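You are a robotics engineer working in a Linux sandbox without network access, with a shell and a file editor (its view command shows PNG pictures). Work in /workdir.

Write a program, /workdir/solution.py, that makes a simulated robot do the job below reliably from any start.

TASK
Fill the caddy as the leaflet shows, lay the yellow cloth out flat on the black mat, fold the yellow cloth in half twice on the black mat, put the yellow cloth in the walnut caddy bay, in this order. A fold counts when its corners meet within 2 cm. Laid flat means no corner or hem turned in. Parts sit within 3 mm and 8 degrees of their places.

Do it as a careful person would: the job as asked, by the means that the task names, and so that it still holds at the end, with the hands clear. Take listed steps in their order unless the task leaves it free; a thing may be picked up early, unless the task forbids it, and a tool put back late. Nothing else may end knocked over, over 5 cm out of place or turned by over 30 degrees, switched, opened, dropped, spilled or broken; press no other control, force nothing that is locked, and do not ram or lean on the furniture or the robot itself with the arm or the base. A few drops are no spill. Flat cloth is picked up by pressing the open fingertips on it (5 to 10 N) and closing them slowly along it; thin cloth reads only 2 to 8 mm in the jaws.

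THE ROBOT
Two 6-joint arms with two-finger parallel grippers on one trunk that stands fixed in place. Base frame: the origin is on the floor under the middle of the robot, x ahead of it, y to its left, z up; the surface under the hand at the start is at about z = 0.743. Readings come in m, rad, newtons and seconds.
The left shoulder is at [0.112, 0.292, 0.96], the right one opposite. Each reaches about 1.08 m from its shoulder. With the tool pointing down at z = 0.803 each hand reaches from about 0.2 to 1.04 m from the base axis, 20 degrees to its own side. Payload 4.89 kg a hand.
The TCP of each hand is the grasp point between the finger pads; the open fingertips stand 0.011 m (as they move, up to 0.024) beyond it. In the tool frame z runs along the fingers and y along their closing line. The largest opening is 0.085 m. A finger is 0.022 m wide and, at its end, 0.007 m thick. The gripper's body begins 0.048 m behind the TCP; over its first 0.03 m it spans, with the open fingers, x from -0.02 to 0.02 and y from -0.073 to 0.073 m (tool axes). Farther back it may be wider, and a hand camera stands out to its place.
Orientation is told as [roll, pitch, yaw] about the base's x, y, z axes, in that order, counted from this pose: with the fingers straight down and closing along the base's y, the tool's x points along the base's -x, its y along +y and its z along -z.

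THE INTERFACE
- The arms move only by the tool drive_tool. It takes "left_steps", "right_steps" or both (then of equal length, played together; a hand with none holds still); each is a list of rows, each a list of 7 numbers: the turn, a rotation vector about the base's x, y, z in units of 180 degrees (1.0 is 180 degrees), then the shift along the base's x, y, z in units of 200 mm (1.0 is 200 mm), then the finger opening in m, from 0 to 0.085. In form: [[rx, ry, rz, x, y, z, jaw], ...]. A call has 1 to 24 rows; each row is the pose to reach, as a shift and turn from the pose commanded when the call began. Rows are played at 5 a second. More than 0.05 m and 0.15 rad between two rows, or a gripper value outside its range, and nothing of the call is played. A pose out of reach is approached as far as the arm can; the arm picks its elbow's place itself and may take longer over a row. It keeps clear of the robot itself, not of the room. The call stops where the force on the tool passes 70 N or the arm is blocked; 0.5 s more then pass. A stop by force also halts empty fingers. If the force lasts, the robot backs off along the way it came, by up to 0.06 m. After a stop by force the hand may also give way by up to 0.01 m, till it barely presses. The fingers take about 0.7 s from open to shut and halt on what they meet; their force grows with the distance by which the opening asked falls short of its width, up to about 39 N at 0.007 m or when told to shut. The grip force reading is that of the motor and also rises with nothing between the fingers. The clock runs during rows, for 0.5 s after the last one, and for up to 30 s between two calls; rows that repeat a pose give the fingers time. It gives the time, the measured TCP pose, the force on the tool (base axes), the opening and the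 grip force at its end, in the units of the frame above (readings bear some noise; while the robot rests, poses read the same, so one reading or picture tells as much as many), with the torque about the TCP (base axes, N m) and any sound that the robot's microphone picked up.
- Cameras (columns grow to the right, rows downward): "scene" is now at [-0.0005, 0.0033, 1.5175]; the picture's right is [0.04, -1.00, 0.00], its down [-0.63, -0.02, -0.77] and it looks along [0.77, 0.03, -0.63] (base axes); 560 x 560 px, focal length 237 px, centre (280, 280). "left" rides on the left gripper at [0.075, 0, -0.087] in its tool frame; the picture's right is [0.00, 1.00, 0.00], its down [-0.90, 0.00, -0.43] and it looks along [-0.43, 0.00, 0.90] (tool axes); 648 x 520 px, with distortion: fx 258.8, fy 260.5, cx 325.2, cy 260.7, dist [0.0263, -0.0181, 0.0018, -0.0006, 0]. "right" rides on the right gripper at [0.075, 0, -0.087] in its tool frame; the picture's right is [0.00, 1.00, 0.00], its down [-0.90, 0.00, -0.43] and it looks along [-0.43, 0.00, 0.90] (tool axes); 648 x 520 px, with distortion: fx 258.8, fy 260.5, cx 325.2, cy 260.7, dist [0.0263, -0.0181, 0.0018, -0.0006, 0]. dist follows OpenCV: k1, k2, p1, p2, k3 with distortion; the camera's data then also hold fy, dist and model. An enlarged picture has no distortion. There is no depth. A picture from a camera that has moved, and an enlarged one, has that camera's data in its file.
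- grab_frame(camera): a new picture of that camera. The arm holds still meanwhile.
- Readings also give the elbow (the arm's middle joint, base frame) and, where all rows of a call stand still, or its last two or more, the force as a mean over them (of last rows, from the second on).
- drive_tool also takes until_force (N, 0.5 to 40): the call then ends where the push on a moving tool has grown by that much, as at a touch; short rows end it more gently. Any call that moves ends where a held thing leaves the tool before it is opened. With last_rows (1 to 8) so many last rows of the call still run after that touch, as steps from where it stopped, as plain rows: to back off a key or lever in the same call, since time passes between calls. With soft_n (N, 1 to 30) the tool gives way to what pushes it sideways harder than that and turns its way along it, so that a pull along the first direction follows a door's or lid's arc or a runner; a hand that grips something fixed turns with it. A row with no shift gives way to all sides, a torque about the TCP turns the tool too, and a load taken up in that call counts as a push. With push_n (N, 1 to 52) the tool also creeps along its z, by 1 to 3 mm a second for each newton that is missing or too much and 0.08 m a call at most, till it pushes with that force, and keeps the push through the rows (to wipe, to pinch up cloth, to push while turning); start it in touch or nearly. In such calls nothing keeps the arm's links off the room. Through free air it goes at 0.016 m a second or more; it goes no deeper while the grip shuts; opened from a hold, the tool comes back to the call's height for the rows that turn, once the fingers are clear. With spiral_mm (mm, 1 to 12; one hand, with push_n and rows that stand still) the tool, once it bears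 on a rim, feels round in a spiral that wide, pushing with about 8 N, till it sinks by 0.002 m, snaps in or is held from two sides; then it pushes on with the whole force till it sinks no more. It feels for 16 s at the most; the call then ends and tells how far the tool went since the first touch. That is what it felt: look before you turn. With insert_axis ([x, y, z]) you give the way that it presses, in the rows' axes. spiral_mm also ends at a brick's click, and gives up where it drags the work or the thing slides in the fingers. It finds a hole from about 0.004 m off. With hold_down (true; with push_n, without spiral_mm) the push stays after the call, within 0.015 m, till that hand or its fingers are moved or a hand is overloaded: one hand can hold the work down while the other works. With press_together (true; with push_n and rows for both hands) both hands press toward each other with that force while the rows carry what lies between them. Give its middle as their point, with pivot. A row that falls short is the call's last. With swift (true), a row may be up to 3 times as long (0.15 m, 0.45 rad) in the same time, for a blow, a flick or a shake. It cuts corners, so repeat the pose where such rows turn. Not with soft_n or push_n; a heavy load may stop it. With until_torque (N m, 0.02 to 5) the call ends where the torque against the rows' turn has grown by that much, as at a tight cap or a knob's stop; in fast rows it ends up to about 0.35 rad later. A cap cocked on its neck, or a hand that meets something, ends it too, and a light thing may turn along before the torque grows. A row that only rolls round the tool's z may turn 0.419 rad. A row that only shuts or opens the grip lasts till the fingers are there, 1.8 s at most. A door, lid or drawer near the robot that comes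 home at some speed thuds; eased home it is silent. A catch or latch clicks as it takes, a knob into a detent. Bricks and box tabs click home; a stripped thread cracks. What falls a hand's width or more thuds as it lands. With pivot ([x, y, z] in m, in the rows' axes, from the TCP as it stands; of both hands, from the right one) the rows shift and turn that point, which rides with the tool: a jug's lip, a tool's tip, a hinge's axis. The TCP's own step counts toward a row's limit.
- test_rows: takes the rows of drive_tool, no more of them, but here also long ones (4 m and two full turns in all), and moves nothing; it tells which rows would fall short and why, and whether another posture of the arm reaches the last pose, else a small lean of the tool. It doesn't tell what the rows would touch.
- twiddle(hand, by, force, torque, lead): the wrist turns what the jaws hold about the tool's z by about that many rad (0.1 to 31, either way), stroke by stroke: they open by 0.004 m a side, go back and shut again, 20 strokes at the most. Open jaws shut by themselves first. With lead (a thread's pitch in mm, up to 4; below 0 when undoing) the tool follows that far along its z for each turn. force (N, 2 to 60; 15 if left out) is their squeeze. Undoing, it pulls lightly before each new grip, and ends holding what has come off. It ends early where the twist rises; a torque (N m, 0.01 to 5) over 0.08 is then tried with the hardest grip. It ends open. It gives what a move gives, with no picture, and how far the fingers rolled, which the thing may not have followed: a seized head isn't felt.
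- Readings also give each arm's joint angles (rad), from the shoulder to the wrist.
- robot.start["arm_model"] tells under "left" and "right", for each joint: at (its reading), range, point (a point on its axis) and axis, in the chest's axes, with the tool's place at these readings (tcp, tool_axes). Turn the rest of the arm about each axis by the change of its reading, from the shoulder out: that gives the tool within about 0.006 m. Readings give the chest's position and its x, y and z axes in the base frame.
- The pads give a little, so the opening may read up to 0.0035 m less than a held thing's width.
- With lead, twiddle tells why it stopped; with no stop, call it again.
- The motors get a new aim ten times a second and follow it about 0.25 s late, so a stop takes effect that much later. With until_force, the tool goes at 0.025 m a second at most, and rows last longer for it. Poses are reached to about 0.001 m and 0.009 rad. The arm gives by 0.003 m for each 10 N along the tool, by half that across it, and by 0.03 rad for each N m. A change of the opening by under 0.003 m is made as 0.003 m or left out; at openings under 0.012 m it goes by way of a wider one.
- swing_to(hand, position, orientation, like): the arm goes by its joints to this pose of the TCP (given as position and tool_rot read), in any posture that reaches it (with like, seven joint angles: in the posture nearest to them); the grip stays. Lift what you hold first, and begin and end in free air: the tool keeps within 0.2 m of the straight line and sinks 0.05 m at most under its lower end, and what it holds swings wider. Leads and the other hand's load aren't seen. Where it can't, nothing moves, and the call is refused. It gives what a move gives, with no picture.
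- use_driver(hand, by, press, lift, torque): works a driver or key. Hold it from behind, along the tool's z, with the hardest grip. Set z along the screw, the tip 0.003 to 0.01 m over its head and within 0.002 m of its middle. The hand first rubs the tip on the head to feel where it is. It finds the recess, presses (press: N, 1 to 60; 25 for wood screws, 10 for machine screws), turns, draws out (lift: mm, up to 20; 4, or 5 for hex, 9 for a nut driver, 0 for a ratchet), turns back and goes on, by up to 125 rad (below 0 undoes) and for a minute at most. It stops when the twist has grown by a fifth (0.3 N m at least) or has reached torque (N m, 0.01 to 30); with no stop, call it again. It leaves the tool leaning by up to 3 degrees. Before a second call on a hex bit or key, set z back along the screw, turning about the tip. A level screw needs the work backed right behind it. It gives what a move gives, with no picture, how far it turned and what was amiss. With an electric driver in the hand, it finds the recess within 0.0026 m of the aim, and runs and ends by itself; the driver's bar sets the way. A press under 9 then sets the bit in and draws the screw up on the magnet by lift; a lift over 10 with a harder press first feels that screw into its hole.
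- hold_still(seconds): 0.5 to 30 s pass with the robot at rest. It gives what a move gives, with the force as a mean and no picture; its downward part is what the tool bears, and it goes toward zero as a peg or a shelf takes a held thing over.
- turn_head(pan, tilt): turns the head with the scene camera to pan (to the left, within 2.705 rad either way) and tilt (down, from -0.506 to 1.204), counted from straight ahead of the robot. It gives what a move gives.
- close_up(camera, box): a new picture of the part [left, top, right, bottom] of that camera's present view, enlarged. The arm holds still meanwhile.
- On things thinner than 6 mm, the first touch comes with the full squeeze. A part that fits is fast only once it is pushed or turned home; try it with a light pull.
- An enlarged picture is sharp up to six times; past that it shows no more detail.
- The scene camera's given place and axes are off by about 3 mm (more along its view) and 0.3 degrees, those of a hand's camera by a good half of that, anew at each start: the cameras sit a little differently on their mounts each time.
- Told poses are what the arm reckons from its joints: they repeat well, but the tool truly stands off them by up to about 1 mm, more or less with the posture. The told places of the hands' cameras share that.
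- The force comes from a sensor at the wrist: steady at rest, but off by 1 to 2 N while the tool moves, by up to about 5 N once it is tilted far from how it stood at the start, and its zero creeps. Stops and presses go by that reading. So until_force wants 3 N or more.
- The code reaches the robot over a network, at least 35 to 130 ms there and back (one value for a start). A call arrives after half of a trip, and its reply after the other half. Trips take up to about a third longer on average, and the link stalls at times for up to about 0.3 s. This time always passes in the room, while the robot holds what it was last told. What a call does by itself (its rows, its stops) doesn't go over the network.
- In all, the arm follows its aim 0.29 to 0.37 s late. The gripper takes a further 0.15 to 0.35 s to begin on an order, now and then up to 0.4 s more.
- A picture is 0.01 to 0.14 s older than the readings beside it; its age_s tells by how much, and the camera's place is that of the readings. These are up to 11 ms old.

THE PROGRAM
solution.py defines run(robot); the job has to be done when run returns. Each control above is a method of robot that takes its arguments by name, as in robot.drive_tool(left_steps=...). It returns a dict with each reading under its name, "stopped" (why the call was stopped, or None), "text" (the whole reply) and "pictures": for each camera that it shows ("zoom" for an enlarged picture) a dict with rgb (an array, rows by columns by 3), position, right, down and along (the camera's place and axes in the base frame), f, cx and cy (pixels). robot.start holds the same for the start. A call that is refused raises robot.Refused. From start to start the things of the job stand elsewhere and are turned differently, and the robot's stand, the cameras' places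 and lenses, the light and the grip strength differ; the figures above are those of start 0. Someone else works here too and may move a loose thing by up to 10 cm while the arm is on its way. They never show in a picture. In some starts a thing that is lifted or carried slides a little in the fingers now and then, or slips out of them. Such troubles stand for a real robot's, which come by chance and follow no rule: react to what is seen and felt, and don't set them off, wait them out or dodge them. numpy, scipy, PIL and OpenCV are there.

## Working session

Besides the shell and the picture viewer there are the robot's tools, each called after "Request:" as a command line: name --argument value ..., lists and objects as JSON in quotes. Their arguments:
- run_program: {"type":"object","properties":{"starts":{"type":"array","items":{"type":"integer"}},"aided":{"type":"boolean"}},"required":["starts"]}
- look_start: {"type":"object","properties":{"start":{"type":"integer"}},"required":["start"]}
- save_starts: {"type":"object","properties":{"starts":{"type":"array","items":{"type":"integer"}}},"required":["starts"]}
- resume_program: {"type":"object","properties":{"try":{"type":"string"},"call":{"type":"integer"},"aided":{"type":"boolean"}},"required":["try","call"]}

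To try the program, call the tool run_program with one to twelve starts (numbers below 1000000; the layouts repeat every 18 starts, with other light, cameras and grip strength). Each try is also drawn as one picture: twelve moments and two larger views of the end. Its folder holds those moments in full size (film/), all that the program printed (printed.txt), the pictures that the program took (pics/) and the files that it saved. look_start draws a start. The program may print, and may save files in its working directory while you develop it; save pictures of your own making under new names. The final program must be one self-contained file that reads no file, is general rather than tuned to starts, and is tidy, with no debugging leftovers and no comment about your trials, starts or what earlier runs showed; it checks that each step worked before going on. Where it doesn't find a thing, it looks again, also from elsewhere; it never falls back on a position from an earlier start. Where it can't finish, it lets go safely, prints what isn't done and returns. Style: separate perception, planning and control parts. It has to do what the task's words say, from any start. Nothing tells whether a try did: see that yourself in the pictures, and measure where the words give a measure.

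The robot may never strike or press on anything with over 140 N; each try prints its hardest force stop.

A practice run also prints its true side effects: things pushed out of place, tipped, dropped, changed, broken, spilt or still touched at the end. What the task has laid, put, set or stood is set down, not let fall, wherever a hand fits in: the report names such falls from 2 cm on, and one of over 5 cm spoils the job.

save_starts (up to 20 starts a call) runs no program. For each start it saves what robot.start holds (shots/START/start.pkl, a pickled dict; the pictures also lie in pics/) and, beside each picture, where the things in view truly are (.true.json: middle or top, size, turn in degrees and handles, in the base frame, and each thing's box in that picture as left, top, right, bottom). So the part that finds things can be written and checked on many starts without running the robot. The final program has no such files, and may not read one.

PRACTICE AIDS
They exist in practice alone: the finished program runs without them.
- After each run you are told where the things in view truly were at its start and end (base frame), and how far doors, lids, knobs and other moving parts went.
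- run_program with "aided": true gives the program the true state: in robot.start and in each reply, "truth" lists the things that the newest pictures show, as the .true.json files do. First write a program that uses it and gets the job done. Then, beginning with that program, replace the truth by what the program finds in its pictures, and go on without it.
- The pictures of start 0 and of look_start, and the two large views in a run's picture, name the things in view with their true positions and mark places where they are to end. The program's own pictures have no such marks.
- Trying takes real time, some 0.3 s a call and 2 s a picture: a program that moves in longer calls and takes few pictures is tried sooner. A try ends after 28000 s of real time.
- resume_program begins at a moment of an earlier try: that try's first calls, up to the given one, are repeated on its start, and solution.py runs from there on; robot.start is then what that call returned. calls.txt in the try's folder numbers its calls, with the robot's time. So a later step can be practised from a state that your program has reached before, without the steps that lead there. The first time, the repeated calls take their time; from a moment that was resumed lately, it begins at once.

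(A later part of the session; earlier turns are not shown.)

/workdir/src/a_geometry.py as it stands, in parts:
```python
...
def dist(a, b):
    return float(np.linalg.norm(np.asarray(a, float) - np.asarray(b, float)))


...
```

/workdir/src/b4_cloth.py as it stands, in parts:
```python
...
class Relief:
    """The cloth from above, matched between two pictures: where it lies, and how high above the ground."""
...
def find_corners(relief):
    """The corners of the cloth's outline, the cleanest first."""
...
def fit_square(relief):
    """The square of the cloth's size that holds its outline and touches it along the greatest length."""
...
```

View /workdir/pics/m.png

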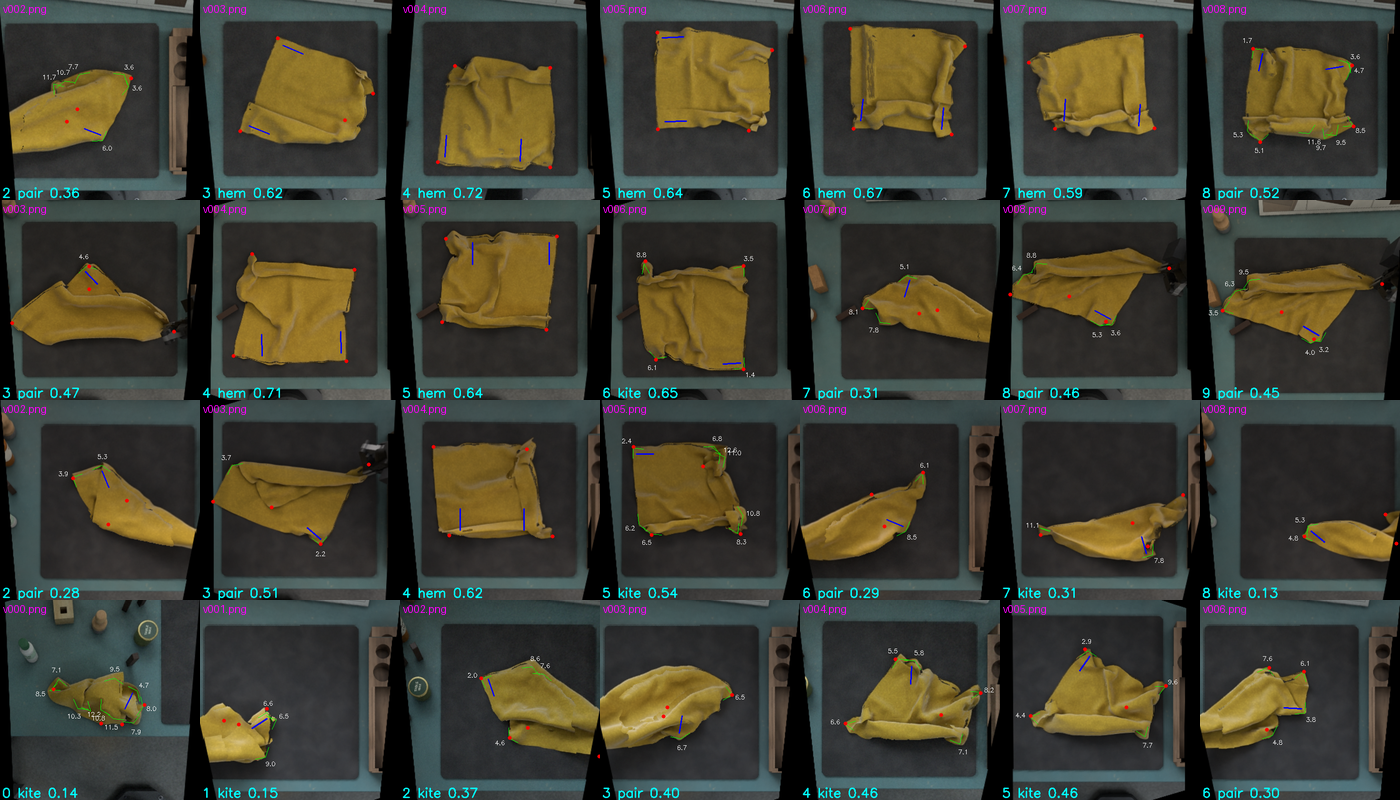

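```bash
cd /workdir
cat runs/051_start*/log.txt | awk '/^#/{t[$2]+=$4;n[$2]++} END{for(k in t)print k,n[k],t[k]}'
cat > t_sq.py <<'E'
from dev import *
for f in sys.argv[1:]:
    views,c,half,b,cl=pickle.load(open(f,'rb')); r=Relief(views,b,c,half); s=fit_square(r); C=find_corners(r)
    fl=[round(min(C,key=lambda c:dist(c.tip,t)).flaw,1) for t in s.tips]; T=np.array(cl['own_corners'])
    print(f[14:-4],round(r.area/CLOTH_SIDE**2,2),cl['lies_open'],'corner',(s.gaps[:,0]*1000).round(),'mid',(s.gaps[:,3:-3].max(1)*1000).round(),fl,'true',[round(min(dist(t[:2],q) for t in T)*1000) for q in s.corners],((T[:,2]-MAT_Z)*1000).round().max())
E
python t_sq.py runs/051_start0/n0{09,10}*.pkl runs/051_start4/n0{08,09,11,12}*.pkl runs/051_start13/n0{06,07,10,11,13}*.pkl runs/051_start2/n013*.pkl runs/051_start8/n01[23]*.pkl runs/051_start9/n01[23]*.pkl | cut -c1-200
```

```text
drive_tool 1194 11704.1
close_up 336 538.3
0/n009_stroke 1.02 0.99 corner [1. 1. 3. 1.] mid [ 3.  2.  5. 11.] [0.8, 0.5, 0.7, 0.6] true [5, 3, 5, 5] 7.0
0/n010_flat 1.03 1.0 corner [1. 1. 2. 1.] mid [3. 3. 3. 3.] [0.8, 0.9, 1.2, 0.8] true [2, 2, 3, 3] 7.0
4/n008_stroke 1.02 1.0 corner [3. 2. 1. 1.] mid [5. 3. 2. 7.] [0.8, 2.1, 0.9, 1.3] true [3, 4, 1, 3] 7.0
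4/n009_hem 0.96 0.95 corner [ 1. 17.  1.  8.] mid [18.  6.  7.  6.] [1.3, 5.7, 1.1, 1.5] true [4, 19, 5, 7] 6.0
4/n011_stroke 1.01 0.99 corner [4. 4. 4. 2.] mid [2. 9. 3. 3.] [1.7, 3.5, 1.1, 0.8] true [2, 2, 3, 4] 7.0
4/n012_flat 1.02 1.0 corner [1. 0. 2. 3.] mid [3. 3. 4. 2.] [1.4, 1.6, 1.6, 1.1] true [1, 2, 4, 2] 4.0
13/n006_stroke 1.01 0.97 corner [1. 2. 6. 3.] mid [3. 6. 4. 5.] [1.5, 1.9, 0.5, 0.9] true [1, 4, 6, 3] 2.0
13/n007_hem 1.03 0.98 corner [4. 1. 1. 2.] mid [4. 6. 3. 5.] [1.1, 1.4, 0.7, 4.1] true [2, 2, 2, 2] 2.0
13/n010_stroke 1.01 1.0 corner [1. 1. 4. 0.] mid [ 7.  6. 11.  8.] [0.9, 1.5, 1.8, 3.4] true [2, 1, 5, 3] 1.0
13/n011_hem 1.01 1.0 corner [1. 1. 0. 1.] mid [8. 8. 3. 9.] [2.5, 1.4, 0.9, 1.1] true [3, 1, 2, 2] 1.0
13/n013_stroke 1.01 0.98 corner [2. 1. 1. 1.] mid [ 4. 12.  3. 12.] [1.2, 1.0, 0.9, 0.9] true [2, 0, 2, 2] 1.0
2/n013_stroke 1.01 0.98 corner [2. 7. 4. 1.] mid [5. 4. 1. 4.] [1.9, 1.0, 1.1, 1.3] true [1, 6, 4, 4] 6.0
8/n012_stroke 0.95 0.93 corner [ 4. 13.  3.  9.] mid [ 4.  9.  3. 24.] [2.5, 2.5, 1.2, 3.6] true [6, 17, 2, 10] 20.0
8/n013_hem 0.94 0.92 corner [ 9. 19.  3. 14.] mid [ 8. 15.  3. 23.] [2.5, 2.4, 1.2, 3.4] true [12, 24, 3, 14] 20.0
9/n012_stroke 0.96 0.94 corner [ 1. 17. 15.  0.] mid [19.  4. 16.  2.] [1.3, 4.6, 2.7, 0.7] true [1, 21, 14, 1] 7.0
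9/n013_hem 0.94 0.92 corner [10. 29.  7.  1.] mid [27.  9.  3.  9.] [0.9, 3.0, 1.3, 0.7] true [11, 32, 5, 3] 6.0
```

```bash
cd /workdir; wc -l src/*.py dev.py cl3.py; cat dev.py
```

```text
   337 src/a_geometry.py
   105 src/b1_kit.py
   259 src/b2_see.py
   397 src/b3_parts.py
   208 src/b4_cloth.py
   223 src/b9_plan_parts.py
   268 src/b9z_plan_cloth.py
   137 src/c_control.py
   100 src/d_survey.py
   215 src/e_parts.py
   217 src/f_cloth.py
   123 dev.py
   240 cl3.py
  2829 total
"""dev harness: loads src/*.py into one namespace and wraps the robot with logging"""
import glob, time, pickle, os, sys, json
import numpy as np
from PIL import Image
for _f in sorted(glob.glob('/workdir/src/*.py')):
    exec(compile(open(_f).read(), _f, 'exec'), globals())
np.set_printoptions(precision=4, suppress=True, linewidth=200)
_LOG=None
def log(*a):
    global _LOG
    if _LOG is None: _LOG=open('log.txt','a')
    print(*a,file=_LOG,flush=True)
class Spy:
    def __init__(s,robot,start=None):
        s.r=robot; s.Refused=robot.Refused; s.start=robot.start; s.truth=robot.start.get('truth'); s.n=0; s.things={}
        s.note(robot.start)
        if 'arm_model' not in s.start or len(s.start['pictures'])<3:
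            st=dict(robot.hold_still(seconds=0.5)); st['arm_model']=pickle.load(open('/workdir/shots/0/start.pkl','rb'))['arm_model']
            st['pictures']={}
            for c in ('scene','left','right'):
                r=robot.grab_frame(camera=c); st['pictures'][c]=r['pictures'][c]; s.note(r)
            s.start=st
    def note(s,r):
        if r.get('truth'):
            s.truth=r['truth']
            for t in s.truth: s.things[t['name']]=t
    def __getattr__(s,name):
        def f(**kw):
            t=time.time(); r=getattr(s.r,name)(**kw); s.n+=1; s.note(r)
            m=f"#{s.n} {name} real {time.time()-t:.1f} t={r.get('time')}"
            m+=' '+str({k:v for k,v in kw.items() if 'steps' not in k})
            for h in ('left','right'):
                if (h+'_steps' in kw or name=='hold_still') and name!='test_rows':
                    m+=f" | {h} n={len(kw.get(h+'_steps',[]))} {r[h+'_position']} {r[h+'_tool_rot']} w={r[h+'_width']} g={r[h+'_grasp_force']} F={r[h+'_wrist_force']}"
            if r.get('stopped'): m+=' STOP '+r['stopped'][:90]
            extra=[k for k in r if k not in KNOWN and not k.startswith(('left','right','chest')) and 'times;' not in k]
            if extra and name!='test_rows': m+=' EXTRA '+str({k:r[k] for k in extra})
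            log(m); return r
        return f
KNOWN={'stopped','text','time','head pan, tilt','truth','pictures','taken'}
_N=[0]
def save(img,tag=''):
    img=np.ascontiguousarray(img).copy()
    if tag: cv2.putText(img,tag,(5,img.shape[0]-8),0,0.6,(0,255,255),1)
    Image.fromarray(img).save(f'v{_N[0]:03d}.png'); _N[0]+=1
def load_view(png):
    d=json.load(open(png[:-4]+'.json')); d['rgb']=np.array(Image.open(png).convert('RGB')); return View(d,os.path.basename(png)[4:-4])
def log_sightings(s,b): pickle.dump((s,b),open('sight.pkl','wb'))
def draw_pieces(v,pose,pieces,img=None,col=(255,0,0)):
    img=v.rgb.copy() if img is None else img
    for p in pieces:
        h=cv2.convexHull(np.clip(v.project(pose.to_base(p)),-4000,4000).astype(np.float32)); cv2.polylines(img,[np.round(h*8).astype(np.int32)],True,col,1,cv2.LINE_AA,3)
    return img
NAMES={'table oil bottle':OIL,'wood soap bottle':SOAP,'touch up pen':PEN,'cork block':CORK,'wax tin':TIN,'wax applicator':APPLICATOR,'filler stick':STICK,'pen holder':HOLDER}
BENCH=[None]; LOOK=[True]; SPY=[None]; _K=[0]
def nearest_true(kind,p):
    c=[t for t in (SPY[0].truth or []) if NAMES.get(t['name']) is kind]
    return min(c,key=lambda t:dist(t['centre'],p)) if c else None
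def vs_truth(th):
    t=nearest_true(th.kind,th.middle)
    if t is None: return 'no truth'
    return f"true-est {((t['centre']-th.middle)*1000).round(1)} tilt {t.get('tilt')} yaw {t.get('yaw')} (est {np.degrees(bearing(th.pose.axes[:,0])):.0f})"
def note(tag,**k):
    aided=SPY[0] is not None and SPY[0].truth is not None
    cl=SPY[0].things.get('yellow cloth') if aided else None
    if 'relief' in k:
        r=k.pop('relief'); C=k.pop('corners',()); P=k.pop('pinches',()); PR=k.pop('presses',None) or {}
        pickle.dump((r.views,r.grid.low+r.grid.step*r.grid.shape[0]/2,r.grid.step*r.grid.shape[0]/2,BENCH[0],cl),open(f'n{_K[0]:03d}_{tag}.pkl','wb'))
        a,b=relief_image(r,C,cl,P,f"{_K[0]} {tag} {r.area/CLOTH_SIDE**2:.2f}",presses=PR.values())
        Image.fromarray(a).save(f'v{_N[0]:03d}.png'); Image.fromarray(b).save(f'h{_N[0]:03d}.png'); _N[0]+=1
        log('>>',_K[0],tag,round(r.area/CLOTH_SIDE**2,2),[round(c.flaw,1) for c in C[:4]],k,'@',SPY[0].n); _K[0]+=1
    elif 'look' in k:
        rig=k.pop('look'); c=(rig.pose(LEFT).p+rig.pose(RIGHT).p)/2-0.15*UP
        if LOOK[0]: save(cv2.resize(rig.zoom('scene',c+0.22*np.array([[0,1,1],[0,-1,-1]])).rgb,(420,420),interpolation=cv2.INTER_AREA),f"{tag} {k.get('span',0):.3f}")
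        log('>>',tag,k)
    elif 'views' in k:
        pickle.dump((k,SPY[0].truth),open(f'n{_K[0]:03d}_{tag}.pkl','wb'))
        v=k['views'][min(3,len(k['views'])-1)]; o=v.rgb.copy()
        for f in k.get('found',[]):
            draw_pieces(v,f.pose,pieces_of(f.kind),o); log('>>',_K[0],tag,f.kind.name,'up' if f.upright else 'LYING',f.middle,round(f.gain),round(f.quality,2),round(f.share,2),vs_truth(f) if aided else '')
        for q in v.project(k['leftover']) if 'leftover' in k else []: cv2.circle(o,tuple(int(x) for x in np.clip(q,-9,999)),0,(255,0,255),-1)
        Image.fromarray(o).save(f'n{_K[0]:03d}_{tag}.jpg'); _K[0]+=1
    elif 'rig' in k:
        rig=k.pop('rig'); part=k.pop('part'); h=k['hand']
        th=Thing(part.kind,rig.pose(h)@k.pop('held')) if 'held' in k else part
        if aided and tag!='picked':
            v=rig.zoom(h,th.points(),30); pickle.dump((v,th,rig.pose(h),rig.width(h),SPY[0].truth),open(f'n{_K[0]:03d}_{tag}.pkl','wb'))
            Image.fromarray(draw_pieces(v,th.pose,pieces_of(th.kind))).save(f'n{_K[0]:03d}_{tag}.jpg'); _K[0]+=1
        g=k.pop('goal',None)
        log('>>',_K[0]-1,tag,part.kind.name,k,'w',rig.width(h),vs_truth(th) if aided and tag!='picked' else '', ('goal '+vs_truth(Thing(part.kind,g))) if g and aided else '')
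    else: log('>>',tag,k)
def begin(robot):
    SPY[0]=Spy(robot); return Rig(SPY[0])
def relief_image(r,corners=(),truth=None,pinches=(),tag='',px=420,presses=()):
    g=r.grid; P=g.points(0.0); P[...,2]=r.ground+r.height
    o=sample(r.views[0].rgb,r.views[0].project(P)).copy()
    hc=cv2.applyColorMap(np.clip(r.height/0.03*255,0,255).astype(np.uint8),cv2.COLORMAP_TURBO)[...,::-1]*r.mask[...,None]
    hc[r.doubtful]//=2; hc[~r.seen]=(60,60,60)
    out=[]
    for im in (o,hc):
        k=px/im.shape[0]; im=cv2.resize(np.ascontiguousarray(im[::-1,::-1]),(px,px),interpolation=cv2.INTER_LINEAR)
        q=lambda xy:tuple(int(round(v)) for v in (np.array(g.shape[::-1])-0.5-g.to_pixels(xy))*k)
        if im is not None and len(out)==0:
            for c in corners:
                for e in c.edges: cv2.line(im,q(c.tip),q(c.tip+e*0.025),(0,255,0),1)
                cv2.putText(im,f'{c.flaw:.1f}',q(c.tip-c.inward*0.022+(-0.005,0.014)),0,0.42,(255,255,255),1)
            for p in pinches: cv2.line(im,q(p.spot-p.closing*p.jaw/2),q(p.spot+p.closing*p.jaw/2),(0,0,255),2)
            for p in presses: t=fingertips(p.pose); cv2.circle(im,q(t),7,(255,0,255),2); cv2.line(im,q(t),q(t+p.shift),(255,0,255),2)
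            cv2.putText(im,tag,(4,px-6),0,0.9,(0,255,255),2)
        if truth is not None:
            for n,c in enumerate(truth['own_corners']): cv2.circle(im,q(c[:2]),4,(255,0,0),-1)
        out.append(im)
    return out

def cloth_world(rig):
    """quick start for cloth trials: calibrate, no parts; keeps the calibration for resumes"""
    key='/workdir/pics/cal_%s.pkl'%os.path.basename(os.getcwd()).split('start')[1]
    if rig.reading['time']>5 and os.path.exists(key): b,rig.errors,rig.gains=pickle.load(open(key,'rb'))
    else:
        b=set_up(rig); pickle.dump((b,rig.errors,rig.gains),open(key,'wb'))
    for h in HANDS:
        if rig.reading[h+'_grasp_force']>10: rig.jaw[h]=0
    BENCH[0]=b; return World(b)
```

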